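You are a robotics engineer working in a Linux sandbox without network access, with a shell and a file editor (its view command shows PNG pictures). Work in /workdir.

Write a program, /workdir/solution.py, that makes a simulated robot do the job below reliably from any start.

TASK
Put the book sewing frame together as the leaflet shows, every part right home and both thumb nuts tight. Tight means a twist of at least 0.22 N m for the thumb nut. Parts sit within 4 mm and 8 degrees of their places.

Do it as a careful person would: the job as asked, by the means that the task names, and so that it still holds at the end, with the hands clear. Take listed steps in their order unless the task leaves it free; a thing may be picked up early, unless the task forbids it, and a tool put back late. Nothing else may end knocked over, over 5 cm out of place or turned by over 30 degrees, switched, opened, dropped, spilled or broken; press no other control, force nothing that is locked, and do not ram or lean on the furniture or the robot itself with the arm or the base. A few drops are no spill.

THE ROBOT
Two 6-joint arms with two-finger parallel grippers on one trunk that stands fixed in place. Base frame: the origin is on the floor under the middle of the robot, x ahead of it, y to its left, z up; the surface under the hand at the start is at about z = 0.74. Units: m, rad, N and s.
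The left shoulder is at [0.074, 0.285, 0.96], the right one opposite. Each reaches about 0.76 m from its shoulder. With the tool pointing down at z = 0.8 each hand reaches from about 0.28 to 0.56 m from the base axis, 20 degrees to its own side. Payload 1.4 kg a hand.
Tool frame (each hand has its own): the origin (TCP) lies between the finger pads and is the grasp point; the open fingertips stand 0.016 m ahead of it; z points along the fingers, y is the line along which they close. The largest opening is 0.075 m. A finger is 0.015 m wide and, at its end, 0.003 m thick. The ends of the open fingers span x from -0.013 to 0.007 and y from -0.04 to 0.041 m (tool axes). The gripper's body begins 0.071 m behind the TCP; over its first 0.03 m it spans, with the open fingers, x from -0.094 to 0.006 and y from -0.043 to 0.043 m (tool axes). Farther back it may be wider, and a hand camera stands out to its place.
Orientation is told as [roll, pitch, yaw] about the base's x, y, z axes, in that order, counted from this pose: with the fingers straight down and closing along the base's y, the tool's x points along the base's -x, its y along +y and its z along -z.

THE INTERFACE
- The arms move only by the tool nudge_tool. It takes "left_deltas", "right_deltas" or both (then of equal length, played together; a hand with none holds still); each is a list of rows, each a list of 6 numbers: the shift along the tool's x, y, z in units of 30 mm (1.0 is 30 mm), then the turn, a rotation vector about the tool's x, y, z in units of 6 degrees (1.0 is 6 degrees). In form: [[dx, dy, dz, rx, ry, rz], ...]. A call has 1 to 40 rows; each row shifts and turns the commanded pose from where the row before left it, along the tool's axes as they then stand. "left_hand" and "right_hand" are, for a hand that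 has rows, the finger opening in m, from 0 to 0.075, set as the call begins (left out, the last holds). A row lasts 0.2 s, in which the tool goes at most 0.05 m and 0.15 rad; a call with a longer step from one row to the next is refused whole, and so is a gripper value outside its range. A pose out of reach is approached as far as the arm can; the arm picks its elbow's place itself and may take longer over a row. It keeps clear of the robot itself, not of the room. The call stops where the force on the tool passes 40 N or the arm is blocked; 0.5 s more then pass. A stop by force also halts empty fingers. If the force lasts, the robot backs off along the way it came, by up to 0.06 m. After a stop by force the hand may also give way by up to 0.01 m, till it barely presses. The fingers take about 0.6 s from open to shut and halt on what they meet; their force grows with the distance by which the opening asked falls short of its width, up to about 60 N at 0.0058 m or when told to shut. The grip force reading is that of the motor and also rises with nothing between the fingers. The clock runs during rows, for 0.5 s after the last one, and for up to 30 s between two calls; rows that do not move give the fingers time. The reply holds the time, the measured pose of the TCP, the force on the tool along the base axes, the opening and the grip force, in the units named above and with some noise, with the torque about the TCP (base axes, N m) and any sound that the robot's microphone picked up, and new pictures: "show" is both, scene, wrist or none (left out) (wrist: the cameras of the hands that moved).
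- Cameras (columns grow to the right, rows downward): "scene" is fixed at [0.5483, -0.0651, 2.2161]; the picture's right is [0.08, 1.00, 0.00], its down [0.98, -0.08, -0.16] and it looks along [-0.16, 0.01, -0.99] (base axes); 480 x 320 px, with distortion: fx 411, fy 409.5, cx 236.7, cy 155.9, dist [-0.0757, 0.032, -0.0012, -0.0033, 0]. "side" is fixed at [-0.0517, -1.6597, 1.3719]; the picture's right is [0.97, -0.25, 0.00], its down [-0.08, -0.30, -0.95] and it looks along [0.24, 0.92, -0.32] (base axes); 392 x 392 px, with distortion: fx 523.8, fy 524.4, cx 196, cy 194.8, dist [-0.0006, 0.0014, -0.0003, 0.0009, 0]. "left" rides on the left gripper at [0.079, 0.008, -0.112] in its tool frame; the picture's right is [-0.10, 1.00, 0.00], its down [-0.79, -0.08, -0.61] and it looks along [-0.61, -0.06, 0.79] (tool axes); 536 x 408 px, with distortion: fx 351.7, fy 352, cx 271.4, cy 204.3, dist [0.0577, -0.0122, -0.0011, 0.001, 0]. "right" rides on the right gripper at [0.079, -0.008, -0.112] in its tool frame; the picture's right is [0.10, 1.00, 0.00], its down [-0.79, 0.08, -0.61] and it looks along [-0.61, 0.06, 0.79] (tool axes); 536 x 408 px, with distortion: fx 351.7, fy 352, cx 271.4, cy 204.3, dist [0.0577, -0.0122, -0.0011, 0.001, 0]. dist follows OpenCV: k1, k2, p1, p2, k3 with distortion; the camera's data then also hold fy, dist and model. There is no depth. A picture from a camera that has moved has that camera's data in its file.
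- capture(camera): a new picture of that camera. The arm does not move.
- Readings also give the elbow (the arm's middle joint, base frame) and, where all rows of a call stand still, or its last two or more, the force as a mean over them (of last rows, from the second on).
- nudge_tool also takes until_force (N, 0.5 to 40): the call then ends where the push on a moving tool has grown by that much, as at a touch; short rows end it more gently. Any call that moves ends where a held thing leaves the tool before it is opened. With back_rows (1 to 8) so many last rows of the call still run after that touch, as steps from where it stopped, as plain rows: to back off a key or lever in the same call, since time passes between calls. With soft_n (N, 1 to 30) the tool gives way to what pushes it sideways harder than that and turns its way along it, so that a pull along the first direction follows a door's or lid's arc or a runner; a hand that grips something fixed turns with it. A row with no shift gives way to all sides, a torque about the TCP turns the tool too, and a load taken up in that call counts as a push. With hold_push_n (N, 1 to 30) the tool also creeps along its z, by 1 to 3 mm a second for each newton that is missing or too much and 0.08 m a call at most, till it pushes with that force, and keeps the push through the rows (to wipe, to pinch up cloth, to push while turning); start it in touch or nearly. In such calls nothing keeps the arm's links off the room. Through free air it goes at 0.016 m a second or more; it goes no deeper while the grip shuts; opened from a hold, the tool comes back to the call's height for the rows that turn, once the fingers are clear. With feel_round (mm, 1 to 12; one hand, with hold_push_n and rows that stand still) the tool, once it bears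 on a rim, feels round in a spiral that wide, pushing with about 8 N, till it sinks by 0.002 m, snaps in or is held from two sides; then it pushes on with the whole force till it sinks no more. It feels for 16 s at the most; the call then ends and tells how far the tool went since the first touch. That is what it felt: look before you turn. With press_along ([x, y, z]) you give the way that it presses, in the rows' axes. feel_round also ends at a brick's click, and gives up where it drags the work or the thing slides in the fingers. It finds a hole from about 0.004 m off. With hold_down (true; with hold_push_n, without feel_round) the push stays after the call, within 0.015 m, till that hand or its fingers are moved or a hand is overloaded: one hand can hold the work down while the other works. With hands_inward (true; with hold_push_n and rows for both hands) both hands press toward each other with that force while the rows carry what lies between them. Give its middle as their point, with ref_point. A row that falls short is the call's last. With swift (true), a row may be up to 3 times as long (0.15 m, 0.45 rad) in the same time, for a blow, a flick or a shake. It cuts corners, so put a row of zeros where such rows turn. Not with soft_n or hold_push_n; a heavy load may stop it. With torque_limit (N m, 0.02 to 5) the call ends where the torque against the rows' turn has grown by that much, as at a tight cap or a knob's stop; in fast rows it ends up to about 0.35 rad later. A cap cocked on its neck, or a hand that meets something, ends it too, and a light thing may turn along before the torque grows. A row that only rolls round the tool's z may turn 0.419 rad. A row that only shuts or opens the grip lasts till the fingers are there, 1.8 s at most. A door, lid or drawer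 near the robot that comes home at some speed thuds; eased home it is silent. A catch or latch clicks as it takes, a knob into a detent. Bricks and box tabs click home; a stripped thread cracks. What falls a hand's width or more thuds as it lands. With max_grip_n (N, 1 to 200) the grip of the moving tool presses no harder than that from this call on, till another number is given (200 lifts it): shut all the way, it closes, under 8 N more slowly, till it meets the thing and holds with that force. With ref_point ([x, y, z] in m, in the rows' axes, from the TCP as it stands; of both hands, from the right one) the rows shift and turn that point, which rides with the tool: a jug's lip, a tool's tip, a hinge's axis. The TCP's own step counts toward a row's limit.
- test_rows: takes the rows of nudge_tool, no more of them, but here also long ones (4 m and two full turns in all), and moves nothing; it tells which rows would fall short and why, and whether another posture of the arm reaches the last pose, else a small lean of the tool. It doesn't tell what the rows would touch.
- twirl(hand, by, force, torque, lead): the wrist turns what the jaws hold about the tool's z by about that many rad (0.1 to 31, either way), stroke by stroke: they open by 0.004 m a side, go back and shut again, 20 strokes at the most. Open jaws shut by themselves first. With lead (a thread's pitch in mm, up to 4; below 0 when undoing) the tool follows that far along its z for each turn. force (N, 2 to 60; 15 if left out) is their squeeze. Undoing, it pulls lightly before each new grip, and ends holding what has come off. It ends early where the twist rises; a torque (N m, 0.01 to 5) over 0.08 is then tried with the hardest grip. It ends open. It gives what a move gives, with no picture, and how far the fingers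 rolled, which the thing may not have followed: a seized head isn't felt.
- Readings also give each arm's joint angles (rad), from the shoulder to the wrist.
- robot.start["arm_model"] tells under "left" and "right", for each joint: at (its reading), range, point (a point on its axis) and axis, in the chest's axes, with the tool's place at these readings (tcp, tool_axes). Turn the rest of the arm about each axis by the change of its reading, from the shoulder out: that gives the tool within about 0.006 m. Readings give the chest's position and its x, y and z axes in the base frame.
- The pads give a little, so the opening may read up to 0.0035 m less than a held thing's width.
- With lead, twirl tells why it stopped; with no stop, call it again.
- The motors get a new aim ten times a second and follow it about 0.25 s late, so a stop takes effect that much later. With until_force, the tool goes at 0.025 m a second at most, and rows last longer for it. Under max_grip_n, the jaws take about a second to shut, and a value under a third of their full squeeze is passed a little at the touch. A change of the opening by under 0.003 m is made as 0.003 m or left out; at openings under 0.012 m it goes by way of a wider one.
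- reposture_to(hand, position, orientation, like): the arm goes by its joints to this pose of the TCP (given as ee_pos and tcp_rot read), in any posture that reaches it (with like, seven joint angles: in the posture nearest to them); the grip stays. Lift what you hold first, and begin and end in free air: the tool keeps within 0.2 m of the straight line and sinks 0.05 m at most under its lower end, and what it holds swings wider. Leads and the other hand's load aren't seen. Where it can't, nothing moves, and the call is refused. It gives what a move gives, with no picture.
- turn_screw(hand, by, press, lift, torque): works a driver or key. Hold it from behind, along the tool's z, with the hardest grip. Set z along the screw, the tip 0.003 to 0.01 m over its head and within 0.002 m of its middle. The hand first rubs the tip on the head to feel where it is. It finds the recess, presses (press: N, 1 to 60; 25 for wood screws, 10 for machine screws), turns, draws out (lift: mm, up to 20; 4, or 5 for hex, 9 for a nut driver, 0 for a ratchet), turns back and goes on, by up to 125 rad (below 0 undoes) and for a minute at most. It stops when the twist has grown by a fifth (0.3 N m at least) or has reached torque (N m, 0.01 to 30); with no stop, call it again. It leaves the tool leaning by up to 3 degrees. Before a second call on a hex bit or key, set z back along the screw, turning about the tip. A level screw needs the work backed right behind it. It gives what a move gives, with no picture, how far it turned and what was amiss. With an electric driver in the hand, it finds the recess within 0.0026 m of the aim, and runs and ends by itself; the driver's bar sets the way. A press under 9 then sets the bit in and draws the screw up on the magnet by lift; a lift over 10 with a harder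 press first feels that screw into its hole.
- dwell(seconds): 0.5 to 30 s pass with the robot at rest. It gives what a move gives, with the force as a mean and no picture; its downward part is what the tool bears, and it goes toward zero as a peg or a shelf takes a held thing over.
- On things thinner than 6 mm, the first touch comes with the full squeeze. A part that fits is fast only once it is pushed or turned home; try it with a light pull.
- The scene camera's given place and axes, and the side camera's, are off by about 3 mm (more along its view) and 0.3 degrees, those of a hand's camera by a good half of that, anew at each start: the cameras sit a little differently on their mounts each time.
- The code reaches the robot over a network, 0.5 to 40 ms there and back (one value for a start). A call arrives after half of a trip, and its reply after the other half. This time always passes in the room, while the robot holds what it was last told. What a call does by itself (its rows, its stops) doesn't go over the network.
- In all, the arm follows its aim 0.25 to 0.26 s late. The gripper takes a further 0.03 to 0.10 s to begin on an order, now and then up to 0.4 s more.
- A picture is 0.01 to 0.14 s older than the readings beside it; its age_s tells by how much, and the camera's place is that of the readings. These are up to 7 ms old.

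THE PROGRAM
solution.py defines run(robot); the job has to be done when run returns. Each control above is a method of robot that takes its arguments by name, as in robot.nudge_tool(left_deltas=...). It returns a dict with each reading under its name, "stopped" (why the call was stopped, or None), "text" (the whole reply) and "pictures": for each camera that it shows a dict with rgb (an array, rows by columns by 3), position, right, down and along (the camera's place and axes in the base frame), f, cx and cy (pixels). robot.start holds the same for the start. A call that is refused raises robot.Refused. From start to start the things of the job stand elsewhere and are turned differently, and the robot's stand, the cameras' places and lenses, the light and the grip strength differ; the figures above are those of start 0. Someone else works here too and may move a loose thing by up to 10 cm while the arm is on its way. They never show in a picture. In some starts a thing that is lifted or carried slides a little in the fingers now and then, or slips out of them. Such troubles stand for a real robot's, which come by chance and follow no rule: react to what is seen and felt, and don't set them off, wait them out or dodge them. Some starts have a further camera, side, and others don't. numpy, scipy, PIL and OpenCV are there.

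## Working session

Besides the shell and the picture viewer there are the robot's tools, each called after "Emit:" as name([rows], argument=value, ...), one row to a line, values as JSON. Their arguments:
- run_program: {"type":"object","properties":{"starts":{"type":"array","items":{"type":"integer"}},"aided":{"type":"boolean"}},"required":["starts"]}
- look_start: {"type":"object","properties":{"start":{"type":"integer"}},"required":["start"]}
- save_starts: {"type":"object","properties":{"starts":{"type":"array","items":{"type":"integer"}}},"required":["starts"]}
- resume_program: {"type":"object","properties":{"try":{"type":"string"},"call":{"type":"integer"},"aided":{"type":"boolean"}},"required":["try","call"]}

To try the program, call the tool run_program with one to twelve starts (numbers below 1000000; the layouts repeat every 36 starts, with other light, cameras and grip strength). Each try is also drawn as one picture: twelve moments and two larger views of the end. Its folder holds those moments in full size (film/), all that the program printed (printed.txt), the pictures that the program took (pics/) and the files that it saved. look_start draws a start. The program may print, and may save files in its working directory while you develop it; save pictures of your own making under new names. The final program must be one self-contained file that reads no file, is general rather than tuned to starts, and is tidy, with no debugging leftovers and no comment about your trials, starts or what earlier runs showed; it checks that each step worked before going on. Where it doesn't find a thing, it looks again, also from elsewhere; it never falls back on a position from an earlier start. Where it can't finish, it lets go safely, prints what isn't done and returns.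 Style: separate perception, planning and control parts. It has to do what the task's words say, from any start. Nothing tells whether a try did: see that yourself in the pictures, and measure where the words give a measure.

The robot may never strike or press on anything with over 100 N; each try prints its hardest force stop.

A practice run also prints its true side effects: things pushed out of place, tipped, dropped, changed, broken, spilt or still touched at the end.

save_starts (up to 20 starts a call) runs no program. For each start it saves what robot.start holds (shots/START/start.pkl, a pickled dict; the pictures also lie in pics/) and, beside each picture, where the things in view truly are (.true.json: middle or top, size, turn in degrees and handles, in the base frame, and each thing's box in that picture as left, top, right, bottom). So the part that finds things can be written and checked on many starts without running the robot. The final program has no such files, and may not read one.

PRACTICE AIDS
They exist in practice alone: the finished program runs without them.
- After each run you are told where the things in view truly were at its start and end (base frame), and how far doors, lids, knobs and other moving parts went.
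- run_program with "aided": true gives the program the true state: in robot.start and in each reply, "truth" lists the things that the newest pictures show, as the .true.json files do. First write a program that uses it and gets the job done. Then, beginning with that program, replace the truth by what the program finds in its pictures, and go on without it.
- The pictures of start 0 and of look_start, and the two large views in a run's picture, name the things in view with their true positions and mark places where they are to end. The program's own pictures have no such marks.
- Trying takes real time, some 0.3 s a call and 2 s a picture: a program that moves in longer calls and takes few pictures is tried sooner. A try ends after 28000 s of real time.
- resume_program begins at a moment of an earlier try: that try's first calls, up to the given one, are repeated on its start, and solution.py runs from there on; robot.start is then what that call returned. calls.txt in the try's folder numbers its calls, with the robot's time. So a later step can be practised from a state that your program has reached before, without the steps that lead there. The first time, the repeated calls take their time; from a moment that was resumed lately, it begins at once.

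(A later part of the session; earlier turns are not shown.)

```bash
cd /workdir && cat src/k_arm.py src/l_fitting.py
```

```text
# ======================================================================================================
# Control
# ======================================================================================================

ROW_UNITS = np.array([0.03] * 3 + [6 * DEG] * 3)
STIFFNESS = np.array([80.0, 80, 80, 10, 10, 10])
SCATTER = np.array([2.0, 3.0, 4.5, 3.2, 2.3, 2.6]) * 1e-3


def read_tool(reply, side):
    turn = Rotation.from_euler("xyz", reply[side + "_tcp_rot"]).as_matrix()
    return pose(reply[side + "_ee_pos"], turn @ FINGERS_DOWN)


class Lag:
    """Learns how far each joint trails its aim: a bias, and friction against the way it goes."""

    DOUBT = np.array([[1, 3, 3, 3, 2, 1], [1.5, 4, 4, 3, 2, 2]]).T * 1e-3

    def __init__(self):
        self.parts = np.array([np.zeros(6), [6, 6.5, 15, 11, 11.7, 11.5]]).T * 1e-3
        self.covariance = self.DOUBT[:, :, None] ** 2 * np.eye(2)

    def lead(self, q, change):
        """How far past its goal each joint has to be aimed to make this change. Friction grows with the load."""
        upper, fore, wrist = np.cumsum(q[1:4])
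        hand = math.sin(wrist) * (1 + math.cos(q[4])) / 2
        loads = np.abs([0, 2.3 * (hand + 4 * math.sin(fore - 0.25) + 6.5 * math.sin(upper)), 0, 10 * hand, 0, 0])
        return self.parts[:, 0] + (self.parts[:, 1] + loads * 1e-3) * np.clip(change / 0.0005, -1, 1)

    def forget(self, distance):
        self.covariance += min(1.0, distance / 0.25) * ((0.7 * self.DOUBT[:, :, None]) ** 2 * np.eye(2) - self.covariance)

    def learn(self, change, miss):
        for k in np.flatnonzero(abs(change) > 0.0005):
            row = np.array([1, np.sign(change[k])])
            cross = self.covariance[k] @ row
            gain = cross / (row @ cross + SCATTER[k] ** 2)
            self.parts[k] += gain * np.clip(miss[k], -0.012, 0.012)
            self.covariance[k] -= np.outer(gain, cross)


class Arm:
    """Drives one arm by its joints, aiming past each goal by the lag that the joint's friction takes up."""

    SLOP = spread(0.7, 0.2)

    def __init__(self, robot, world, side):
        self.robot, self.world, self.side = robot, world, side
        base = np.add(robot.start["chest position"], robot.start["arm_model"][side]["point"][0])
        self.kinematics = Kinematics([base[0], base[1], robot.start["chest position"][2]])
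        self.linkage = Linkage(world, self.kinematics)
        self.hand = world.put(Node(world, side), self.linkage, np.eye(4), self.SLOP)
        self.held, self.hold = None, None
        self.bound_for, self.shunned = None, []
        self.lag = Lag()
        self.command = read_tool(robot.start, side)
        self.aim = self.linkage.q = self.kinematics.joints(self.command)
        self.in_step = False
        self._read(robot.start)

    @property
    def q(self):
        return self.linkage.q

    def tool(self):
        return self.hand.pose()

    def spans(self, grip):
        """Whether the fingers stand as far apart as they would in a grip."""
        return abs(self.opening + 1.3 * MM - grip.width) < 2.5 * MM

    def balls(self):
        return np.vstack([*placed_balls(self.tool(), hand_balls(self.opening)), arm_balls(self.kinematics, self.q)])

    def joints(self, tool):
        """The joint readings that put the hand at a pose near its present one."""
        tool = tool @ inverse(self.hand.local)
        q = self.linkage.joints(tool, self.linkage.leaning)
        if np.isnan(q).any():
            raise Setback(f"the {self.side} arm does not reach")
        return self._past_play(q)

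    def _past_play(self, q):
        leaning = np.clip(self.linkage.leaning + (q - self.q) / 0.0005, -1, 1)
        return np.clip(q + Linkage.PLAY * (leaning - self.linkage.leaning), LOWEST_JOINTS - 0.03, HIGHEST_JOINTS + 0.02)

    def _read(self, reply):
        q = self.kinematics.joints(read_tool(reply, self.side))
        moved = np.nan_to_num(q - self.q)
        self.linkage.leaning = np.clip(self.linkage.leaning + moved / np.maximum(Linkage.PLAY, 0.002), -1, 1)
        self.linkage.q = self.q + moved
        self.world.fade(self.hand, 0.96 * math.exp(-norm(moved) / 0.8), self.SLOP)
        self.opening = reply[self.side + "_width"]
        self.reply = reply

    def synchronise(self):
        """Gives the robot the commanded pose outright, since rows only tell it changes."""
        angles = Rotation.from_matrix(self.command[:3, :3] @ FINGERS_DOWN).as_euler("xyz")
        try:
            self._read(self.robot.reposture_to(hand=self.side, position=self.command[:3, 3].tolist(),
                                               orientation=angles.tolist()))
            self.in_step = True
        except self.robot.Refused:
            pass

    def lose_step(self):
        self.aim, self.command, self.in_step = self.q, self.kinematics.tool(self.q), False

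    def send(self, aims, still=0, opening=None, **options):
        """Plays joint aims, a row for each. Returns False where the robot ended the call early."""
        rows = []
        for aim in aims:
            aim = np.clip(aim, LOWEST_JOINTS - [0, 0, 0.1, 0.05, 0.08, 0.06], HIGHEST_JOINTS + 0.04)
            twist = twist_between(self.command, self.kinematics.tool(aim))
            count = math.ceil(max(norm(twist[:3]) / 0.045, norm(twist[3:]) / 0.14, 1e-6))
            for k in range(count):
                tool = self.kinematics.tool(self.aim + (aim - self.aim) * (k + 1) / count)
                rows.append((twist_between(self.command, tool) / ROW_UNITS).tolist())
                self.command = tool
            self.aim = aim
        rows += [[0.0] * 6] * still
        if opening is not None:
            options[self.side + "_hand"] = float(opening)
        for k in range(0, len(rows), 40):
            self._read(self.robot.nudge_tool(**{self.side + "_deltas": rows[k:k + 40]}, **options))
            if self.reply["stopped"] or "out of reach" in self.reply["text"]:
                self.lose_step()
                return False
        return True

    def offset_for(self, point, force, torque=(0, 0, 0)):
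        """How far the aim has to be shifted for the hand to exert a force and a torque at a point."""
        wrench = np.concatenate([force, torque + np.cross(point - self.tool()[:3, 3], force)])
        return self.kinematics.jacobian(self.q).T @ wrench / STIFFNESS

    def twist(self):
        """The clockwise torque of the hand: the mean of what the robot reckons and what the roll's lag tells."""
        by_lag = STIFFNESS[5] * (self.aim - self.q - self.lag.lead(self.q, 1))[5] / -self.tool()[2, 2]
        return (by_lag + self.reply[self.side + "_torque"][2]) / 2

    def follow(self, path, still=1, extra=0.0, learn=True, **options):
        """Moves through joint angles, a row for each."""
        changes = np.diff([self.q, *path], axis=0)
        aims = [q + self.lag.lead(q, change) + extra for q, change in zip(path, changes)]
        before = self.q
        if not self.send(aims, still, **options):
            raise Setback(f"the {self.side} arm stopped: {self.reply['stopped'] or 'out of reach'}")
        self.lag.forget(way_length(before, self.q) + 0.003)
        if learn:
            self.lag.learn(changes[-1], path[-1] - self.q)

    def line(self, tool, step=0.008, **options):
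        start = self.tool()
        twist = twist_between(start, tool)
        count = max(1, math.ceil(max(norm(twist[:3]) / step, norm(twist[3:]) / 0.1)))
        self.follow([self.joints(start @ from_twist(twist * (k + 1) / count)) for k in range(count)], **options)

    def effects(self, point):
        """How a point that rides with the hand shifts and turns with each joint."""
        return adjoint(pose(self.tool()[:3, 3] - point)) @ self.linkage.jacobian()

    def settle(self, tool, point, weights, tries=3):
        """Steps toward a pose, by as few joints as will do, till the weighted miss at a point of the hand is under 1."""
        subsets = np.array(list(itertools.product((0, 1), repeat=6)))
        for _ in range(tries):
            now = self.tool()
            miss = weights @ np.concatenate([apply(tool, point) - apply(now, point), rot_vector(tool @ inverse(now))])
            if norm(miss) < 1:
                return True
            effects = (weights @ self.effects(apply(now, point))) * subsets[:, None]
            changes = np.linalg.pinv(effects) @ miss * subsets
            left = norm((effects @ changes[..., None])[..., 0] - miss) ** 2 + 0.5 * ((effects * SCATTER) ** 2).sum((1, 2))
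            self.follow([self._past_play(self.q + changes[1 + left[1:].argmin()])])
        return False

    def dip(self, point, depth):
        """Lowers a point by the shoulder alone, so that friction keeps the other joints just where they are."""
        change = -np.eye(6)[1] * depth / self.effects(point)[2, 1]
        self.follow([self.q + change * share for share in ((0.35, 0.7, 1) if depth > 0 else (1,))], learn=False)

    def grip(self, opening, still=3, **options):
        """Lets the joints go slack, and moves the fingers if an opening is given."""
        self.send([self.q + self.lag.lead(self.q, 0)], still, opening, **options)


class Fitting:
    """A held part on its way to its seat, which is given in the frame of a base."""

    def __init__(self, arm, base, local):
        self.arm, self.part, self.base, self.local = arm, arm.held, base, local
        surface = self.part.shape.surface
        self.span = 0 if KINDS[self.part.name].turns > 4 else min(surface[surface[:, 2] < 0.01, 0].max(), POSTS[1] * MM)
        self.sole = Z * (0 if self.seat()[2, 2] > 0 else surface[:, 2].max())

    def seat(self):
        return self.base.pose() @ self.local

    def foot(self):
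        return apply(self.part.pose(), self.sole)

    def height(self):
        """How far the part's higher end stands above its place."""
        ends = self.sole + np.outer((-1, 1), X) * self.span
        return (apply(self.part.pose(), ends) - apply(self.seat(), ends))[:, 2].max()

    def tool(self, height):
        return pose(height * Z) @ self.seat() @ inverse(self.part.local)

    def _slant(self):
        """The foot's twist for each metre that a dip raises it."""
        effect = self.arm.effects(self.foot())[:, 1]
        return effect / effect[2]

    def landing(self, height):
        """The shift and the turn against the seat with which a dip from here passes a height."""
        off = np.concatenate([self.foot() - apply(self.seat(), self.sole), rot_vector(self.part.pose() @ inverse(self.seat()))])
        return (off - self._slant() * (off[2] - height))[[0, 1, 5]]

    def hover(self, height, above, mark):
        """The tool pose, point and weights for settling where a dip will pass a height with this shift and turn."""
        slant, sole = self._slant(), apply(self.seat(), self.sole)
        off = np.array([mark[0], mark[1], height, 0, 0, mark[2]]) + above * slant
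        tool = pose(off[:3]) @ turned_about(sole, rot(off[3:])) @ self.seat() @ inverse(self.part.local)
        shear = np.eye(6)
        shear[:, 2] -= slant * [1, 1, 0, 1, 1, 1]
        tolerance = [0.5 * MM, 0.5 * MM, 2.2 * MM, 0.03, 1.5 * MM / max(self.span, 0.05), 0.5 * MM / max(self.span, 0.01)]
        weights = adjoint(pose(axes=self.seat()[:3, :3].T)) @ shear / np.array(tolerance)[:, None]
        return tool, apply(self.part.local, self.sole), weights
```

```bash
cd /workdir && cat src/m_hands.py
```

```text
class Hunt:
    """Where a hole may truly be, as a shift along x and y and a turn against where it is believed to be."""

    CATCH = 0.9 * MM

    def __init__(self, span, sight):
        draws = np.random.default_rng(0).standard_t(4, (500, 4)).clip(-5, 5)
        self.scale = np.array([1, 1, span])
        self.marks = np.column_stack([draws[:, :2] * 0.6 * MM + draws[:, 2:3] * sight[:2] * MM, draws[:, 3] * 0.004])
        self.odds = np.ones(len(draws))

    def _catches(self, tried):
        return np.exp(-(norm((tried[..., None, :] - self.marks) * self.scale) / self.CATCH) ** 3)

    def best(self):
        chances = self._catches(self.marks) * self.odds
        return np.average(self.marks, 0, chances[chances.sum(1).argmax()])

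    def rule_out(self, tried):
        self.odds *= 1 - 0.9 * self._catches(tried)


class Hands:
    """What the arms can do. One of them works while the other is parked."""

    HOVER = 0.004
    GRASP_WEIGHTS = np.diag(1 / np.array([1.5 * MM] * 3 + [2.5 * DEG] * 3))

    def __init__(self, bench):
        self.bench, self.world, self.arms = bench, bench.world, list(bench.arms.values())

    # --- Moving and looking ---

    def planner(self, arm, opening=None):
        load = arm.held and (arm.held.shape, arm.held.local)
        bodies = bodies_of(self.bench, (arm.held,))
        return Planner(arm, self.bench.level, bodies, opening or arm.opening, None if opening else load, reserve=0.005)

    def travel(self, arm, q):
        path = self.planner(arm).route(q) if np.isfinite(q).all() else None
        if path is None:
            raise Setback(f"there is no free way for the {arm.side} arm")
        arm.follow(path, still=2)

    def park(self, arm):
        parked = PARKED * [SIDES[arm.side], 1, 1, 1, 1, 1]
        arm.bound_for = None
        if way_length(arm.q, parked) > 0.05:
            self.travel(arm, parked)

    def go(self, arm, tool, opening=None):
        """Takes a hand to a pose; its fingers go to an opening at whichever end leaves them the narrower on the way."""
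        for other in self.arms:
            if other is not arm:
                self.park(other)
        if opening and opening < arm.opening - 0.003 and self.planner(arm, opening).clearance(arm.q[None])[0] > 0.004:
            arm.grip(opening, still=1)
        arm.bound_for = self.planner(arm).joints(tool)
        self.travel(arm, arm.bound_for)
        if opening and abs(opening - arm.opening) > 0.003:
            arm.grip(opening, still=2)
        arm.synchronise()

    def view(self, point, distance, earlier, arms=None):
        """Looks at a point from a place that is not among the earlier ones, and adds that place to them."""
        arm, tool = plan_view(self.bench, point, distance, arms or [arm for arm in self.arms if not arm.held], earlier)
        if arm is None:
            return {}
        self.go(arm, tool, WIDEST)
        earlier.append(self.bench.eyes.cameras[arm.side].pose()[:3, 3])
        return self.bench.look(arm)

    # --- Taking and letting go ---

    def reach_for(self, part, transfer):
        """Brings the open fingers round a part."""
        def tool(back):
            return part.pose() @ transfer.grasp @ pose(-back * Z)

        arm, opening, planned = transfer.arm, transfer.grip.opening, tool(0)
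        self.go(arm, tool(APPROACH), opening)
        if not self.bench.look(arm).get(part):
            raise Missing(part)
        if norm(twist_between(planned, tool(0)) * [1, 1, 1, 0.05, 0.05, 0.05]) > 0.012:
            raise Setback(f"the {part.name} lies otherwise than it seemed")
        arm.line(tool(0.02))
        if self.bench.look(arm).get(part) is False:
            raise Missing(part)
        arm.line(tool(0.002), 0.006)
        arm.settle(tool(0.0005), np.zeros(3), self.GRASP_WEIGHTS, 2)
        shallow = apply(inverse(transfer.grasp), np.array(transfer.grip.holds) * MM)[:, 2].min() > 0.011
        if shallow and middle_of(part)[2] - self.bench.floor(middle_of(part)) < 0.0085:
            arm.dip(arm.tool()[:3, 3], 0.004)

    def squeeze(self, arm, grip, force=200):
        arm.grip(0, max_grip_n=force)
        if not arm.spans(grip):
            arm.grip(0)
        if not arm.spans(grip):
            self.back_off(arm, grip)
            raise Setback("the fingers missed their part")

    def back_off(self, arm, grip):
        arm.held = None
        arm.grip(None, still=0)
        arm.grip(max(grip.opening, min(arm.opening + 0.008, WIDEST)))
        for shift in (-0.025 * arm.tool()[:3, 2], 0.02 * Z, -0.012 * arm.tool()[:3, 2]):
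            if np.isfinite(self.planner(arm).joints(pose(shift) @ arm.tool())).all():
                return arm.line(pose(shift) @ arm.tool())

    def pick(self, part, transfer):
        arm = transfer.arm
        self.reach_for(part, transfer)
        self.squeeze(arm, transfer.grip)
        self.bench.take_up(part, arm, transfer.grip)
        arm.line(pose(LIFT * Z) @ arm.tool(), 0.006, still=2, learn=False)
        self.check_hold(arm)

    def check_hold(self, arm):
        if not arm.spans(arm.hold):
            raise Setback(f"the {arm.held.name} slipped")
        return self.bench.look(arm)

    def put_down(self, arm, goal):
        part = arm.held
        self.go(arm, pose(0.02 * Z) @ goal @ inverse(part.local))
        self.check_hold(arm)
        arm.line(pose(0.003 * Z) @ goal @ inverse(part.local), 0.006)
        arm.line(pose(-0.002 * Z) @ goal @ inverse(part.local), 0.003, learn=False)
        self.world.put(part, None, pose((part.pose() - goal)[:3, 3] * [1, 1, 0]) @ goal, 0)
        self.world.loosen(part, spread((2, 2, 0), (0, 0, min(5, 0.2 / part.shape.radius))), level_frame(part))
        self.back_off(arm, arm.hold)
        if not self.bench.look(arm).get(part):
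            raise Missing(part)

    # --- Fitting ---

    def insert(self, arm, base, seat_pose, depth):
        """Slides the held part down into or onto its seat, given in the frame of the base, and leaves it there."""
        part, bench = arm.held, self.bench
        planner = self.planner(arm, arm.hold.opening)
        goals = base.pose() @ seat_pose @ KINDS[part.name].symmetries
        cost, _, goal = plan_placing(planner, inverse(part.local)[None], np.zeros(1), goals, depth)
        if np.isinf(cost):
            raise Awkward(f"the {part.name} cannot be fitted as it is held")
        fitting = Fitting(arm, base, inverse(base.pose()) @ goal)
        self.go(arm, fitting.tool(depth + OVERHEAD))
        if self.check_hold(arm).get(bench.bed) is False:
            raise Missing(bench.bed)
        arm.line(fitting.tool(depth + self.HOVER + 0.003), 0.006, still=2)
        self.check_hold(arm)
        self.find_way_in(fitting, depth)
        self.slide_home(fitting, planner)
        self.world.put(part, base, fitting.local, SEATED_PLAY[part.name] + spread((0, 0, 2), 0))
        self.back_off(arm, arm.hold)
        if bench.look(arm).get(part) and fitting.height() > 0.003:
            raise Setback(f"the {part.name} is not right home")
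        self.world.constrain(part, base, np.eye(6)[2], twist_between(part.local, fitting.local)[2], 0.1 * MM)

    def find_way_in(self, fitting, depth):
        """Lines the part up just above its way in and dips it, till it goes in instead of landing on the rim."""
        arm, part = fitting.arm, fitting.part
        eye = self.bench.eyes.cameras[arm.side].pose()[:3, 3]
        hunt = Hunt(fitting.span, unit(fitting.foot() - eye))
        for attempt in range(15):
            mark = hunt.best()
            for _ in range(5):
                if arm.settle(*fitting.hover(depth, self.HOVER, mark), tries=1):
                    break
            tried = fitting.landing(depth)
            arm.dip(fitting.foot(), fitting.height() - depth + 0.008)
            if fitting.height() < depth - 0.003:
                self.world.loosen(part, IN_HAND_PLAY, inverse(part.local))
                self.check_hold(arm)
                if fitting.height() < depth - 0.0025:
                    return
            hunt.rule_out(tried)
            arm.dip(fitting.foot(), min(fitting.height() - depth, 0) - self.HOVER - 0.002)
            self.world.loosen(part, IN_HAND_PLAY, inverse(part.local))
            if attempt % 2:
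                self.check_hold(arm)
        arm.line(fitting.tool(depth + OVERHEAD))
        raise Setback(f"the {part.name} does not go in")

    def slide_home(self, fitting, planner):
        """Lowers a part that has entered as far as the fingers have room, and presses it there."""
        arm, part = fitting.arm, fitting.part
        heights = np.arange(9) * MM
        gaps_left = planner.clearance(np.nan_to_num(arm.linkage.joints(np.array([fitting.tool(h) for h in heights]))))
        end = heights[np.argmax(gaps_left >= min(0.001, gaps_left.max()))]
        self.world.loosen(part, spread((0.5, 0.5, 0), 0))
        self.world.constrain(part, fitting.base, np.eye(6)[:2], twist_between(part.pose(), fitting.seat())[:2], 0.6 * MM)
        push = 0
        for _ in range(12):
            before = fitting.height()
            step = max(end, before - 0.016)
            push = max(push, 2 * (step == 0))
            arm.line(fitting.tool(step), 0.005, learn=False, extra=arm.offset_for(fitting.foot(), -push * Z))
            if step == end and fitting.height() < end + 0.002:
                self.world.loosen(part, IN_HAND_PLAY, inverse(part.local))
                self.check_hold(arm)
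                if fitting.height() < end + 0.002:
                    return
            if fitting.height() > before - 0.002:
                push = min(push + 3, 12)
        raise Setback(f"the {part.name} sticks on its way home")

    def drag(self, anchor, transfer, target):
        """Slides the bed to a pose by an anchor that sits in it."""
        arm, grip, bed, step = transfer.arm, transfer.grip, self.bench.bed, 0.012
        self.reach_for(anchor, transfer)
        self.squeeze(arm, grip)
        start, placed = arm.tool(), bed.pose()
        way = (target @ inverse(placed) @ start - start)[:3, 3]
        turn = heading(target @ inverse(placed))

        def along(distance):
            return pose(unit(way) * distance) @ turned_about(start[:3, 3], rot_z(turn * distance / norm(way))) @ start

        def done():
            return (arm.tool() - start)[:3, 3] @ unit(way)

        pull, trim = 3.0, np.zeros(6)
        try:
            for _ in range(round(norm(way) / step) + 12):
                before = done()
                if before > norm(way) - 0.005 or not arm.spans(grip):
                    break
                trim = np.clip(trim + 0.4 * (arm.joints(along(before)) - arm.q), -0.06, 0.06)
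                extra = trim + arm.offset_for(arm.tool()[:3, 3], pull * unit(way) - 2 * Z)
                arm.follow([arm.joints(along(before + share * step)) for share in (0.5, 1)], 0, extra, learn=False)
                pull = np.clip(pull + 1.5 * (1 - (done() - before) / step), 0, 18)
        finally:
            moved = pose((arm.tool() - start)[:3, 3] * [1, 1, 0]) @ turned_about(start[:3, 3], rot_z(heading(arm.tool() @ inverse(start))))
            self.world.put(bed, None, moved @ placed, spread((5, 5, 0), (0, 0, 4)))
            self.back_off(arm, grip)
        if not self.bench.look(arm).get(bed):
            raise Missing(bed)

    # --- Screwing ---

    def screw(self, nut, upright, arm, grasp, headings):
        """Runs a nut down its stud, stroke by stroke with a grip so light that it slips at the end, and tightens it."""
        def tools(angles, rise=0.004):
            return pose(apply(upright.pose(), (NUT_TIGHT + rise) * Z), rot_z(angles)) @ grasp

        def height():
            self.world.loosen(nut, spread((0, 0, 1), (0, 0, 15)))
            self.bench.look(arm)
            return apply(nut.local, nut.shape.middle)[2] - nut.shape.middle[2] - NUT_TIGHT

        self.go(arm, tools(headings[0]) @ pose(-0.02 * Z), NUT_GRIP.opening)
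        height()
        arm.line(tools(headings[0]), 0.006)
        turned, easy, felt = 0, 0.15, 0
        while turned < 2 * NUT_TURNS:
            if height() < 0.001 or felt > easy:
                if self.nip_up(arm, nut, tools(headings[0], 0.0015)):
                    return self.back_off(arm, NUT_GRIP)
                easy += 0.015 * (felt > easy)
            arm.settle(tools(headings[0]), np.zeros(3), self.GRASP_WEIGHTS)
            self.squeeze(arm, NUT_GRIP, 8)
            for k in range(1, len(headings), 3):
                arm.follow([arm.joints(tool) for tool in tools(headings[k:k + 3])], learn=False)
                felt = arm.twist()
                if felt > easy:
                    break
            turned += STROKE_STEP * (k + 2)
            arm.grip(NUT_GRIP.opening)
            arm.follow([arm.joints(tool) for tool in tools(headings[k + 1::-1])], still=2)
        raise Setback("a thumb nut does not come down")

    def nip_up(self, arm, nut, tool):
        """Turns a nut by small steps in a hard grip, if it has come down. Tells whether it is tight."""
        def turn(start, steps):
            arm.follow([arm.joints(turned_about(middle_of(nut), rot_z(-0.02 * steps)) @ start)], still=2, learn=False)
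            return arm.twist()

        arm.settle(tool, np.zeros(3), self.GRASP_WEIGHTS)
        idle = np.mean([turn(tool, steps) for steps in range(2, 7)][1:])
        self.squeeze(arm, NUT_GRIP)
        start, twists = arm.tool(), [0]
        while len(twists) < 10 + 80 * min(max(twists) - 0.1, 0.25) * (max(twists) > 0.1):
            twists.append(turn(start, len(twists)) - idle)
            if np.mean(twists[-2:]) > NUT_TORQUE:
                return True
        arm.grip(NUT_GRIP.opening)
        return False
```

```bash
cd /workdir && cat src/p_job.py dev/dbg.py
```

```text
# ======================================================================================================
# The job
# ======================================================================================================

EASY_TRANSFER = {"anchor": 3, "upright": 3, "collar": 2.5, "crossbar": 2.5, "nut": 2, "hanger": 2.6}


class Job:
    def __init__(self, robot):
        world = World()
        arms = {side: Arm(robot, world, side) for side in SIDES}
        self.bench = Bench(world, arms, Eyes(robot, world, arms))
        self.hands = Hands(self.bench)
        self.chance = np.random.default_rng(0)
        self.parts, self.filled, self.tight = {}, [], []
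        self.site, self.handle = None, None

    def build(self):
        self.persist(self.survey)
        self.persist(self.lay_out)
        for seat in sorted(SEATS, key=lambda seat: seat != self.handle):
            self.persist(self.fit, seat)
            if seat == self.handle:
                self.persist(self.draw_bed_near)
            if seat.kind == "nut":
                self.persist(self.tighten, seat)

    def persist(self, action, *arguments, tries=10):
        """Repeats an action, putting right what went wrong in between, till it works."""
        trouble = None
        for arm in self.hands.arms:
            arm.shunned = []
        for _ in range(tries):
            try:
                if trouble:
                    self.recover(trouble)
                return action(*arguments)
            except Setback as setback:
                trouble = setback
        raise trouble

    def recover(self, trouble):
        for arm in self.hands.arms:
            if arm.bound_for is not None and np.isfinite(arm.bound_for).all():
                arm.shunned.append(arm.bound_for)
            arm.bound_for = None
            if arm.held:
                arm.grip(0)
            if arm.held and not arm.spans(arm.hold):
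                self.bench.lose(arm.held)
                self.hands.back_off(arm, arm.hold)
            elif arm.held and isinstance(trouble, Awkward):
                self.lay_down(arm)
        if isinstance(trouble, Missing):
            self.check_on(trouble.thing)
        self.find_missing()

    # --- Finding ---

    def survey(self):
        """Finds the bed and the stands, and lets each arm learn from them how far off its readings are."""
        bench = self.bench
        self.overlook()
        if not all(map(bench.knows, bench.things["bed"] + bench.things["stand"])):
            raise Setback("the bed or a stand is not to be seen")
        for arm in self.hands.arms:
            stand = min(bench.things["stand"], key=lambda stand: norm(middle_of(stand) - arm.kinematics.base))
            for thing, distances in ((bench.bed, [0.37, 0.28]), (stand, [0.33])):
                earlier = []
                for _ in range(6):
                    if distances and self.hands.view(middle_of(thing) + 0.015 * Z, distances[0], earlier, [arm]).get(thing):
                        distances = distances[thing not in bench.unread:]
                if distances:
                    raise Setback(f"the {thing.name} cannot be made out")
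        self.find_missing()

    def overlook(self):
        for arm in self.hands.arms:
            self.hands.park(arm)
        return self.bench.overlook()

    def check_on(self, thing):
        """Looks again, from elsewhere, for a thing that did not show, and gives it up for lost if it still does not."""
        seen = self.hands.view(middle_of(thing) + 0.01 * Z, 0.2 + 0.7 * thing.shape.radius, [])
        if not seen.get(thing):
            carried = thing.parent in self.bench.things["stand"] + [self.bench.bed] and not seen.get(thing.parent)
            self.bench.lose(thing.parent if carried else thing)

    def find_missing(self):
        earlier = []
        for place in self.places_to_search() if self.bench.missing() else ():
            if not self.bench.missing():
                break
            self.hands.view(np.array([*place[:2], self.bench.floor(place) + 0.01]), 0.27, earlier)
        if self.bench.missing():
            raise Setback(f"a {self.bench.missing()[0]} cannot be found")

    def places_to_search(self):
        """Where lost things were last, then where the scene camera shows something, then all over the table."""
        bench = self.bench
        for thing in itertools.chain(*bench.things.values()):
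            for _ in range(3):
                if not bench.knows(thing) and thing.local[2, 3] > 0 and thing.name not in FURNITURE:
                    yield middle_of(thing)
        if not bench.missing():
            return
        for place in self.overlook():
            if all(norm(middle_of(thing) - place) > 0.04 for thing in bench.world.things):
                yield place
        for y, x in itertools.product((0.1, 0.3, 0.52, -0.1, -0.3, -0.52), (0.3, 0.47, 0.64)):
            yield np.array([x, y, bench.level])

    # --- Laying out ---

    def lay_out(self):
        """Chooses a part for each seat, a site for the bed, and the anchor by which to draw it there. Moves loose
        parts out of the bed's way, and to where they can be taken once the frame stands."""
        bench, bed = self.bench, self.bench.bed.pose()
        for step in STEPS:
            seats = sorted(step, key=lambda seat: (bed @ seat_on_bed(seat))[1, 3])
            self.parts.update(zip(seats, sorted(bench.things[step[0].kind], key=lambda part: middle_of(part)[1])))
        self.site = site = plan_bed(bench, self.parts)
        taken = [(bench.bed.shape, placed) for placed in slide(bed, site, 7)] if norm((bed - site)[:3, 3]) > 0.02 else []
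        bar, small = STEPS[3][0], sorted(STEPS[4] + STEPS[5], key=lambda seat: middle_of(self.parts[seat])[1])
        bar_move = self.plan_move(bar, site, taken, [self.parts[seat] for seat in small])
        room_for_bar = [(KINDS["crossbar"].shape, bar_move.goal)] if bar_move else []
        for seat in small:
            self.persist(self.move_aside, seat, site, taken + room_for_bar, tries=6)
        if bar_move:
            self.persist(self.move_aside, bar, site, taken, bar_move.goal, tries=6)
        self.handle = min(STEPS[0], key=lambda seat: self.plan_fit(seat).cost + abs(seat.x) / 40)

    def plan_move(self, seat, bed, taken, movable=(), first_choice=None):
        """A transfer that brings a seat's part to a better place, or None if it lies well enough."""
        bench, part = self.bench, self.parts[seat]
        used = [self.parts[other] for other in SEATS[:SEATS.index(seat) + 1] if other in self.filled or other.kind != seat.kind]
        future = bodies_of(bench, [part, bench.bed, *used, *movable]) + frame_bodies(bed, seat)
        future += [(BED_BULK, bed)] if len(taken) > 1 else []

        def onward(placed):
            return Pickings(bench, part.name, placed, future).transfer(goals_of(bed, seat), seat.depth * MM).cost

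        def trouble(placed):
            return onward(placed) + 0.4 * sum(gaps([(part.shape, placed)], t.shape, t.pose()[None])[0] < 0.015 for t in movable)

        in_the_way = taken and gaps(taken, part.shape, part.pose()[None])[0] < 0.008
        staying = np.inf if in_the_way else min(onward(part.pose()), 100)
        if staying < EASY_TRANSFER[part.name]:
            return None
        move = plan_shift(bench, part, bodies_of(bench, [part, *movable]), taken, trouble, self.chance, first_choice)
        return move if move.arm and min(onward(move.goal), 99) < staying - 0.4 else None

    def move_aside(self, seat, bed, taken, first_choice=None):
        for _ in range(2):
            move = self.plan_move(seat, bed, taken, first_choice=first_choice)
            if move is None:
                return
            self.hands.pick(self.parts[seat], move)
            self.hands.put_down(move.arm, move.goal)

    def lay_down(self, arm):
        """Lays what a hand holds on a free spot of the table."""
        part = arm.held
        spots = free_spots(self.bench, part.name, bodies_of(self.bench, (part,)), self.chance)[:200]
        goals = (spots[:, None] @ KINDS[part.name].symmetries).reshape(-1, 4, 4)
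        planner = self.hands.planner(arm, arm.hold.opening)
        cost, _, goal = plan_placing(planner, inverse(part.local)[None], np.zeros(1), goals, 0.02)
        if np.isinf(cost):
            raise Setback(f"there is no place to lay the {part.name} down")
        self.hands.put_down(arm, goal)

    def draw_bed_near(self):
        bench, bed, anchor, target = self.bench, self.bench.bed, self.parts[self.handle], self.site
        for _ in range(4):
            if norm((bed.pose() - target)[:3, 3]) < 0.02:
                return
            others = bodies_of(bench, (bed, anchor))
            pickings = Pickings(bench, "anchor", anchor.pose(), others + [(bed.shape, bed.pose())])
            for stage in slide(bed.pose(), target, 4)[:0:-1]:
                move = pickings.transfer((stage @ anchor.local)[None], bodies=others + [(bed.shape, stage)])
                if move.arm:
                    self.hands.drag(anchor, move, stage)
                    break
            else:
                return

    # --- Putting together ---

    def base_of(self, seat):
        """The thing that takes a seat's part, and the seat's pose in its frame."""
        if seat.base == "bed":
            return self.bench.bed, seat_on_bed(seat)
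        under = next(other for other in SEATS if other.kind == seat.base and other.x in (seat.x, 0))
        base = self.parts[under]
        ways = seat_on_bed(under) @ KINDS[seat.base].symmetries
        return base, inverse(min(ways, key=lambda way: norm(twist_between(way, base.local)))) @ seat_on_bed(seat)

    def plan_fit(self, seat):
        bench, part = self.bench, self.parts[seat]
        goals = goals_of(bench.bed.pose(), seat)
        return Pickings(bench, seat.kind, part.pose(), bodies_of(bench, (part,))).transfer(goals, seat.depth * MM)

    def fit(self, seat):
        part = self.parts[seat]
        arm = next((arm for arm in self.hands.arms if arm.held is part), None)
        if arm is None:
            if self.plan_fit(seat).cost > EASY_TRANSFER[seat.kind] + 1:
                self.move_aside(seat, self.bench.bed.pose(), [])
            transfer = self.plan_fit(seat)
            arm = transfer.arm
            if arm is None:
                raise Setback(f"the {seat.kind} cannot be taken where it lies")
            self.hands.pick(part, transfer)
        self.hands.insert(arm, *self.base_of(seat), seat.depth * MM)
        self.filled.append(seat)

    def tighten(self, seat):
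        nut, (upright, _) = self.parts[seat], self.base_of(seat)
        cost, *stroke = plan_strokes(self.bench, apply(upright.pose(), NUT_TIGHT * Z), bodies_of(self.bench, (nut,)))
        if np.isinf(cost):
            raise Setback("a thumb nut cannot be turned where it is")
        self.hands.screw(nut, upright, *stroke)
        self.tight.append(seat)

    def withdraw(self):
        """Lays down whatever a hand still holds, and takes both hands clear of the work."""
        for arm in self.hands.arms:
            for action in [self.lay_down] * 2 + [self.hands.park] * 3:
                with contextlib.suppress(Setback):
                    if arm.held or action == self.hands.park:
                        action(arm)

    def undone(self):
        loose = [f"a {seat.kind} is not fitted" for seat in SEATS if seat not in self.filled]
        return loose + ["a thumb nut is not tight"] * (len(POSTS) - len(self.tight))


def run(robot):
    job = Job(robot)
    try:
        job.build()
    except Setback as setback:
        print(f"Not finished, because {setback}:", "; ".join(dict.fromkeys(job.undone())))
    finally:
        job.withdraw()


# ---- development aids (not part of the final program) ----
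import pickle as _pk, time as _tm, traceback as _tb
np.set_printoptions(precision=1, suppress=True, linewidth=190)
_S = dict(n=0, calls=0, t=0, truth=[], depth=0, step=0, skip=0, job=None, im=None, stop=None)
_LOG = open('log.txt', 'w')
def log(*a): print(*a, file=_LOG, flush=True)
def show(T): return f"{T[:3, 3] * 1e3} {rot_vector(T) / DEG}"
class _Robot:
    def __init__(s, r): s.r = r; s.start = r.start; s.Refused = r.Refused
    def __getattr__(s, k):
        def f(**kw):
            _S['calls'] += 1
            try: r = getattr(s.r, k)(**kw)
            except s.Refused as e: log('  !! refused', k, e); raise
            _S['t'] = r.get('t', _S['t'])
            if k == 'capture': _S['truth'] = r.get('truth') or []
            else:
                odd = [l for l in r['text'].split('\n') if not l.startswith(('left_', 'right_', 'chest', 't:')) and 'joints allow' not in l]
                if odd: log('  !!', _S['calls'], k, odd)
            return r
        return f
def _flush():
    if _S['im'] is not None: cv2.imwrite(f"d{_S['n']:03d}_{_S['cam']}.jpg", _S['im'][..., ::-1], [1, 80]); _S['im'] = None
def _wrap(cls, name):
    def deco(g):
        f = getattr(cls, name); setattr(cls, name, lambda *a, **k: g(f, *a, **k)); getattr(cls, name).__name__ = name
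    return deco
@_wrap(Eyes, 'picture')
def _(f, self, name, data):
    _flush(); p = f(self, name, data); _S['n'] += 1; p.n = _S['n']; _S['pic'] = p
    im = (255 * (np.asarray(data['rgb']) / 255.) ** 0.75).astype(np.uint8)
    _S.update(cam=name, im=cv2.resize(im, None, fx=2, fy=2, interpolation=cv2.INTER_CUBIC))
    return p
def _draw(eyes, thing, col):
    picture, T = _S['pic'], thing.pose()
    S = inverse(picture.camera.pose()) @ T; eye = inverse(S)[:3, 3]; E = thing.shape.edges(eye)
    k = eyes.unhidden(picture, apply(T, E.points), (thing,)) & ~thing.shape.hides(eye, E.points + 0.001 * E.outward, -0.15 * MM)
    for u, v in picture.project(apply(S, E.points[k])): cv2.circle(_S['im'], (int(round(2 * u + .5)), int(round(2 * v + .5))), 1, col, -1)
_NAMES = dict(bed='frame bed', stand='parts stand', crossbar='crossbar', upright='upright', collar='height collar', nut='thumb nut', anchor='tape anchor', hanger='tape hanger')
def _true(thing):
    c = [t for t in _S['truth'] if t['name'] == _NAMES[thing.name] and 'centre' in t]
    return min(c, key=lambda t: norm(middle_of(thing) - t['centre']), default=None)
def _err(thing):
    t = _true(thing)
    if t is None: return ''
    return f"err {(middle_of(thing) - t['centre']) * 1e3} tilt {math.acos(min(1, abs(thing.pose()[2, 2]))) / DEG:.0f}/{t.get('tilt')} yaw {heading(thing.pose()) / DEG:.0f}/{t.get('yaw')}"
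@_wrap(Eyes, 'fit')
def _(f, self, picture, thing, *a):
    e = f(self, picture, thing, *a); e.thing = thing; return e
@_wrap(EdgeFit, 'best')
def _(f, self, *a, **k):
    m = f(self, *a, **k)
    if m is not None and hasattr(self, 'thing'): _S.setdefault('ms', {}).setdefault(self.thing, []).append(m)
    return m
def _report(bench, seen):
    for th, ms in _S.pop('ms', {}).items():
        r = seen.get(th, bench.knows(th)); m = max(ms, key=lambda m: m.score)
        log(f"    p{_S['n']} {th.name} {r} {ms[0].share:.2f}" + (f">{m.share:.2f}" if len(ms) > 1 else '') + f"/{m.count}", m.twist[:3] * 1e3, m.twist[3:] / DEG, _err(th) if bench.knows(th) else '')
        if bench.knows(th): _draw(bench.eyes, th, (0, 255, 255) if r else (255, 0, 255))
@_wrap(Bench, 'look')
def _(f, self, arm):
    seen = f(self, arm); _report(self, seen); return seen
@_wrap(Bench, 'overlook')
def _(f, self):
    r = f(self); _report(self, {}); log('  overlook', [tuple(np.round(p[:2] * 100).astype(int).tolist()) for p in r]); _pk.dump((self.outline, self.leaflet), open('table.pkl', 'wb'))
    back = inverse(_S['pic'].camera.pose())
    for P in (np.column_stack([self.outline, np.full(len(self.outline), .74)]), apply(self.leaflet, np.array([[0, -.21, 0], [0, .21, 0], [.185, .21, .265], [.185, -.21, .265]]))):
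        cv2.polylines(_S['im'], [np.round(2 * _S['pic'].project(apply(back, P))).astype(np.int32)], True, (255, 255, 0))
    return r
def _word(a):
    if isinstance(a, Node): return f"{a.name}{np.round(middle_of(a) * 1e3).astype(int)}"
    if isinstance(a, Arm): return a.side
    if isinstance(a, Seat): return f"{a.kind}@{a.x}"
    if isinstance(a, Transfer): return f"{a.arm.side} w{a.grip.width} cost {a.cost:.1f} endtilt {math.atan2(-(a.goal @ a.grasp)[2, 0], -(a.goal @ a.grasp)[2, 2]):.2f}"
    if isinstance(a, np.ndarray) and a.shape in ((3,), (4, 4)): return str(np.round((a if a.ndim == 1 else a[:3, 3]) * 1e3).astype(int))
    return ''
for _name in ('view', 'pick', 'put_down', 'insert', 'drag', 'screw', 'nip_up', 'slide_home'):
    @_wrap(Hands, _name)
    def _(f, self, *a, _name=_name, **k):
        log(f"  > {_name} c{_S['calls']} p{_S['n']}", *filter(None, map(_word, a))); return f(self, *a, **k)
@_wrap(Arm, 'twist')
def _(f, self):
    r = f(self); log(f"    twist {r:.2f} read {self.reply[self.side + '_torque'][2]} q5 {self.q[5]:.2f} lag {(self.aim - self.q)[5] * 1e3:.0f} w {self.opening}", self.tool()[:3, 3] * 1e3); return r
@_wrap(Hunt, 'rule_out')
def _(f, self, tried): log('   miss', tried * [1e3, 1e3, 1 / DEG]); return f(self, tried)
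@_wrap(Fitting, 'landing')
def _(f, self, h): r = f(self, h); log('    landing', r * [1e3, 1e3, 1 / DEG], f"h {(self.height() - h) * 1e3:.1f}"); return r
@_wrap(Job, 'recover')
def _(f, self, trouble):
    log(f"  !! SETBACK c{_S['calls']} p{_S['n']}", trouble, [x.name for x in _tb.extract_tb(trouble.__traceback__) if x.name not in ('_', '<lambda>')][1:]); return f(self, trouble)
class _Stop(Exception): pass
_SHARED = {**{('shape', k): v.shape for k, v in KINDS.items()}, **{('grip', k, i): g for k, v in KINDS.items() for i, g in enumerate(v.grips)}}
class _P(_pk.Pickler):
    def persistent_id(self, o):
        if isinstance(o, _Robot): return 'robot'
        if isinstance(o, (Shape, Grip)): return next((k for k, v in _SHARED.items() if v is o), None)
        return o.__name__ if isinstance(o, type) and globals().get(o.__name__) is o else None
class _U(_pk.Unpickler):
    def persistent_load(self, n): return _S['robot'] if n == 'robot' else _SHARED[n] if isinstance(n, tuple) else globals()[n]
@_wrap(Job, 'persist')
def _(f, self, action, *a, **k):
    if _S['depth'] == 0:
        _S['step'] += 1
        if _S['step'] < _S['skip']: return
        _P(open(f"s{_S['step']:02d}.pkl", 'wb')).dump((self, _S['calls']))
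        if _S['stop'] and _S['step'] >= _S['stop']: raise _Stop
    log(f"= step {_S['step']} {action.__name__}", *filter(None, map(_word, a[:1])), f"c{_S['calls']} t{_S['t']:.0f} real {_tm.time() - _S['t0']:.0f}")
    _S['depth'] += 1
    try: return f(self, action, *a, **{**k, **({'tries': _S['tries']} if _S['tries'] else {})})
    finally: _S['depth'] -= 1
def debug(robot, resume=None, step=0, stop=None, tries=None):
    _S.update(robot=_Robot(robot), skip=step, stop=stop, t0=_tm.time(), tries=tries)
    if resume: job, _S['calls'] = _U(open(f'/workdir/runs/{resume}/s{step:02d}.pkl', 'rb')).load()
    else: job = Job(_S['robot'])
    try:
        job.build(); job.withdraw(); log('= DONE')
    except _Stop: log('= STOP')
    except Setback as e: log('= FAILED', e)
    except Exception: log('= CRASH', _tb.format_exc())
    log(f"= end c{_S['calls']} t{_S['t']:.0f} real {_tm.time() - _S['t0']:.0f} cpu {_tm.process_time():.0f}"); _flush()
```

```bash
cd /workdir && ls runs/026_start0 | head -80 | tr '\n' ' '; ls runs/026_start0/pics | wc -l; cat dev/mont.py; cat dev/lay.py; cut -c1-170 runs/026_start0/log.txt | head -70
```

```text
calls.txt d001_right.jpg d002_left.jpg d003_scene.jpg d004_left.jpg d005_left.jpg d006_scene.jpg d007_left.jpg d008_right.jpg d009_left.jpg d010_right.jpg d011_right.jpg d012_left.jpg d013_left.jpg d014_scene.jpg d015_left.jpg d016_left.jpg d017_left.jpg d018_right.jpg d019_right.jpg d020_right.jpg film film.png log.txt pics printed.txt s01.pkl s02.pkl solution.py table.pkl 44
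import sys,glob
from PIL import Image, ImageDraw
def mont(fs,out='/workdir/v/a.png',cols=3,crop=None,scale=1,rot=True):
    ims=[]
    for f in fs:
        im=Image.open(f).convert('RGB')
        if crop: im=im.crop(crop)
        if rot: im=im.rotate(180)
        if scale!=1: im=im.resize((int(im.width*scale),int(im.height*scale)),Image.BICUBIC)
        ImageDraw.Draw(im).text((2,2),f.split('/')[-1][:-4],fill=(255,255,0))
        ims.append(im)
    w=max(i.width for i in ims);h=max(i.height for i in ims)
    W=Image.new('RGB',(w*min(cols,len(ims)),h*((len(ims)+cols-1)//cols)))
    for i,im in enumerate(ims): W.paste(im,((i%cols)*w,(i//cols)*h))
    W.save(out)
import json,glob,numpy as np
def things(s):
    out=[]
    for f in sorted(glob.glob(f'/workdir/shots/{s}/pics/*.true.json'),key=lambda f:'scene' not in f):
        for t in json.load(open(f))['things']:
            c=t.get('centre') or t.get('top')
            if c is None: continue
            if not any(o['name']==t['name'] and np.linalg.norm(np.subtract(o['c'],c))<.003 for o in out):
                t['c']=c; out.append(t)
    return out
if __name__=='__main__':
  for s in range(36):
    T=things(s); g=lambda n:[t for t in T if t['name']==n]
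    f=lambda t,y=True:f"({t['c'][0]*100:.0f},{t['c'][1]*100:.0f}"+(f",{t.get('yaw',0):.0f})" if y else ")")
    print(s,'bed',*map(f,g('frame bed')),'bar',*map(f,g('crossbar')),'up',*map(f,g('upright')),'nut',*[f(t,0) for t in g('thumb nut')],'h',*map(f,g('tape hanger')))
= step 1 survey c0 t0 real 0
    p3 bed True 0.40>1.00/164 [ 0.  -0.  -6.5] [ 0.   0.  -1.1] err [-3.  -0.6  0. ] tilt 0/0 yaw -86/-86.0
    p3 stand True 0.92>0.92/134 [1.8 4.4 0.8] [ 0.1 -0.   0.1] 
    p3 stand True 0.80>0.80/134 [ 4.2  5.6 -1.5] [ 0.1 -0.   4. ] 
    p3 crossbar True 0.85/204 [-1.2 -0.1 -0.5] [-0.   0.   0.5] err [-3.3 -1.5  0. ] tilt 0/0 yaw -89/-89.0
  overlook [(50, -30), (31, 14), (37, -53), (32, -18), (26, 28), (51, -39), (76, 68), (69, -8)]
  > view c3 p3 [439 -96 768]
    p4 bed True 0.94>0.93/205 [-0.1  0.   0. ] [ 0.2 -0.  -0. ] err [4.4 0.7 0. ] tilt 0/0 yaw -86/-86.0
    p4 crossbar True 0.90/104 [-2.5 -0.7  2.1] [-0.5 -0.2  0. ] err [4.  0.8 0. ] tilt 0/0 yaw -90/-89.0
    p4 stand True 1.00/82 [-1.3  0.3  0.5] [-0.1  0.1  0.1] err [ -36. -707.    0.] tilt 0/0 yaw 78/-106.0
    p4 collar False 0.00/14 [-0.  0. -0.] [-0. -0.  0.] 
    p4 nut True 0.34>0.56/62 [-6.1 -0.8  1.6] [-4.  5.  2.] err [-174.   134.7    9.6] tilt 86/0 yaw 93/89.0
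  > view c6 p4 [446 -94 768]
    p5 bed True 0.84/279 [ 1.3 -0.1  5.8] [ 0.3 -0.4 -0.1] err [ 9.6 -0.7  0. ] tilt 0/0 yaw -87/-86.0
    p5 stand True 1.00/27 [-0.4 -0.2  0. ] [0. 0. 0.] err [ 8.5 -0.4  0. ] tilt 0/0 yaw 78/-102.0
    p5 nut False 0.21>0.16/53 [-6.2 -1.8 -5.9] [  0.7  14.4 -14.1] err [-168.7  134.3   10. ] tilt 86/0 yaw 93/89.0
    p5 nut True 0.71>0.78/91 [-9.7  5.3  2.1] [-0.6  0.9 -0.7] err [ 9.5 -0.6  0. ] tilt 0/0 yaw 28/89.0
    p5 hanger False 0.37>0.42/39 [ 3.1  1.9 -3.6] [  6.  -13.   -2.7] 
  > view c9 p5 [418 305 769]
  > view c9 p5 [418 305 769]
  > view c9 p5 [418 305 769]
  > view c9 p5 [418 305 769]
  > view c9 p5 [418 305 769]
  > view c9 p5 [418 305 769]
  !! SETBACK c9 p5 the stand cannot be made out ['survey']
  > view c9 p5 [ 426 -357  778]
  > view c9 p5 [ 426 -357  778]
  > view c9 p5 [ 426 -357  778]
  > view c9 p5 [ 355 -342  778]
  > view c9 p5 [ 355 -342  778]
  > view c9 p5 [ 355 -342  778]
  > view c9 p5 [ 340 -401  778]
  > view c9 p5 [ 340 -401  778]
  > view c9 p5 [ 340 -401  778]
  > view c9 p5 [ 327 -461  778]
  > view c9 p5 [ 327 -461  778]
  > view c9 p5 [ 327 -461  778]
    p6 bed True 0.99/276 [-0.   0.1  0.5] [ 0. -0. -0.] err [9.1 1.5 0. ] tilt 0/0 yaw -86/-86.0
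    p6 stand True 0.91/134 [ 0.2 -0.   0.6] [ 0.  0. -0.] 
    p6 stand True 0.76/134 [-0.1  0.2 -1.5] [-0.   0.1 -0.1] 
  overlook [(32, 14), (38, -52), (27, 29), (52, -39), (71, -21)]
  > view c11 p6 [321 139 750]
    p7 bed True 0.87/78 [-1.2 -2.5 -2.2] [-0.4  0.1  0.1] err [6.6 1.9 0. ] tilt 0/0 yaw -87/-86.0
    p7 crossbar True 0.55/56 [-0.2 -1.5  1.9] [-0.2 -0.2  0. ] err [5.9 1.8 0. ] tilt 0/0 yaw -90/-89.0
    p7 stand True 0.13>0.97/32 [-5.5 -3.7 -0.1] [0.  0.  0.1] err [8.2 2.4 0. ] tilt 0/0 yaw 74/-106.0
    p7 anchor False 0.00/29 [ 0.  0. -0.] [-0.  0.  0.] 
    p7 collar False 0.00/41 [ 0. -0. -0.] [ 0.  0. -0.] 
    p7 upright False 0.00/25 [0. 0. 0.] [-0.  0. -0.] 
    p7 hanger True 0.86>0.89/35 [ 2.2  0.9 -1.7] [ 1.4 -2.6 -1.4] err [6.8 2.6 0.1] tilt 79/79 yaw 86/85.0
    p7 hanger True 0.45>0.56/27 [-8.6  3.3 -2.5] [ 9.4 -6.1  4.7] err [ 4.   2.5 -1.6] tilt 89/79 yaw -96/85.0
  > view c14 p7 [ 383 -524  750]
    p8 bed True 0.85/45 [-20.9  31.5  -0.9] [-2.8  2.5 -2.1] err [8.4 1.7 0. ] tilt 0/0 yaw -86/-86.0
    p8 crossbar True 0.90/165 [ 14.8 -12.2   7.1] [-0.  -0.6 -1.2] err [7.7 1.4 0. ] tilt 0/0 yaw -89/-89.0
    p8 stand True 0.86/136 [-1.6  0.   0.2] [ 0.  -0.  -0.1] err [8.  1.5 0. ] tilt 0/0 yaw 78/-102.0
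    p8 collar False 0.17>0.98/22 [-0.1 -1.   0.1] [ 0. -0. -0.] 
    p8 anchor False 0.08>0.08/40 [-0.2  1.7 -0.1] [-9.1 -0.   1.9] 
    p8 anchor False 0.12>0.12/40 [-0.3  0.3 -0.1] [-1.8 -0.  -0.5] 
    p8 upright False 0.41>0.41/97 [-0.   0.1  0.3] [ 0.  -0.1 -0.1] 
  > view c18 p8 [274 286 750]
    p9 bed True 0.83/137 [-0.8 -2.3 -5.2] [-0.1  0.4 -0.1] err [9.1 0.1 0. ] tilt 0/0 yaw -87/-86.0
    p9 crossbar True 0.97/38 [ 0.   0.3 -0.4] [ 0.   0.  -0.1] err [8.6 0.  0. ] tilt 0/0 yaw -90/-89.0
    p9 stand True 0.96/148 [1.9 1.9 2.1] [ 0.1 -0.   0. ] 
    p9 hanger True 0.78/69 [-0.3  0.1 -0.2] [0. 0. 0.] err [9.3 0.5 0.1] tilt 79/79 yaw 86/85.0
    p9 hanger True 0.61/52 [-0.6  6.  -0.9] [  5.3   0.3 -16.9] err [7.9 1.3 2. ] tilt 86/79 yaw -95/85.0
    p9 collar True 0.19>1.00/64 [-0.6  0.1  0. ] [-0. -0. -0.] err [9.9 0.9 0. ] tilt 0/0 yaw -106/-106.0
    p9 upright True 0.10>0.63/52 [-0.6  1.   0.2] [-0.2 -0.1 -0. ] err [11.4 -0.2  0. ] tilt 0/0 yaw -106/-106.0
    p9 anchor True 0.06>0.82/18 [-0.5  0.3  0. ] [0.6 0.1 0.1] err [10.3  1.2  0. ] tilt 1/0 yaw -106/-106.0
    p9 anchor True 0.05>0.89/50 [-0.4 -0.1 -0. ] [-0.1 -0.1 -1.6] err [ 9.6  0.  -0. ] tilt 0/0 yaw -107/-106.0
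    p9 hanger False 0.45>0.49/84 [ 7.3 -1.6  1.1] [ -2.4 -12.2  11.6] 
  > view c22 p9 [ 519 -386  750]
```

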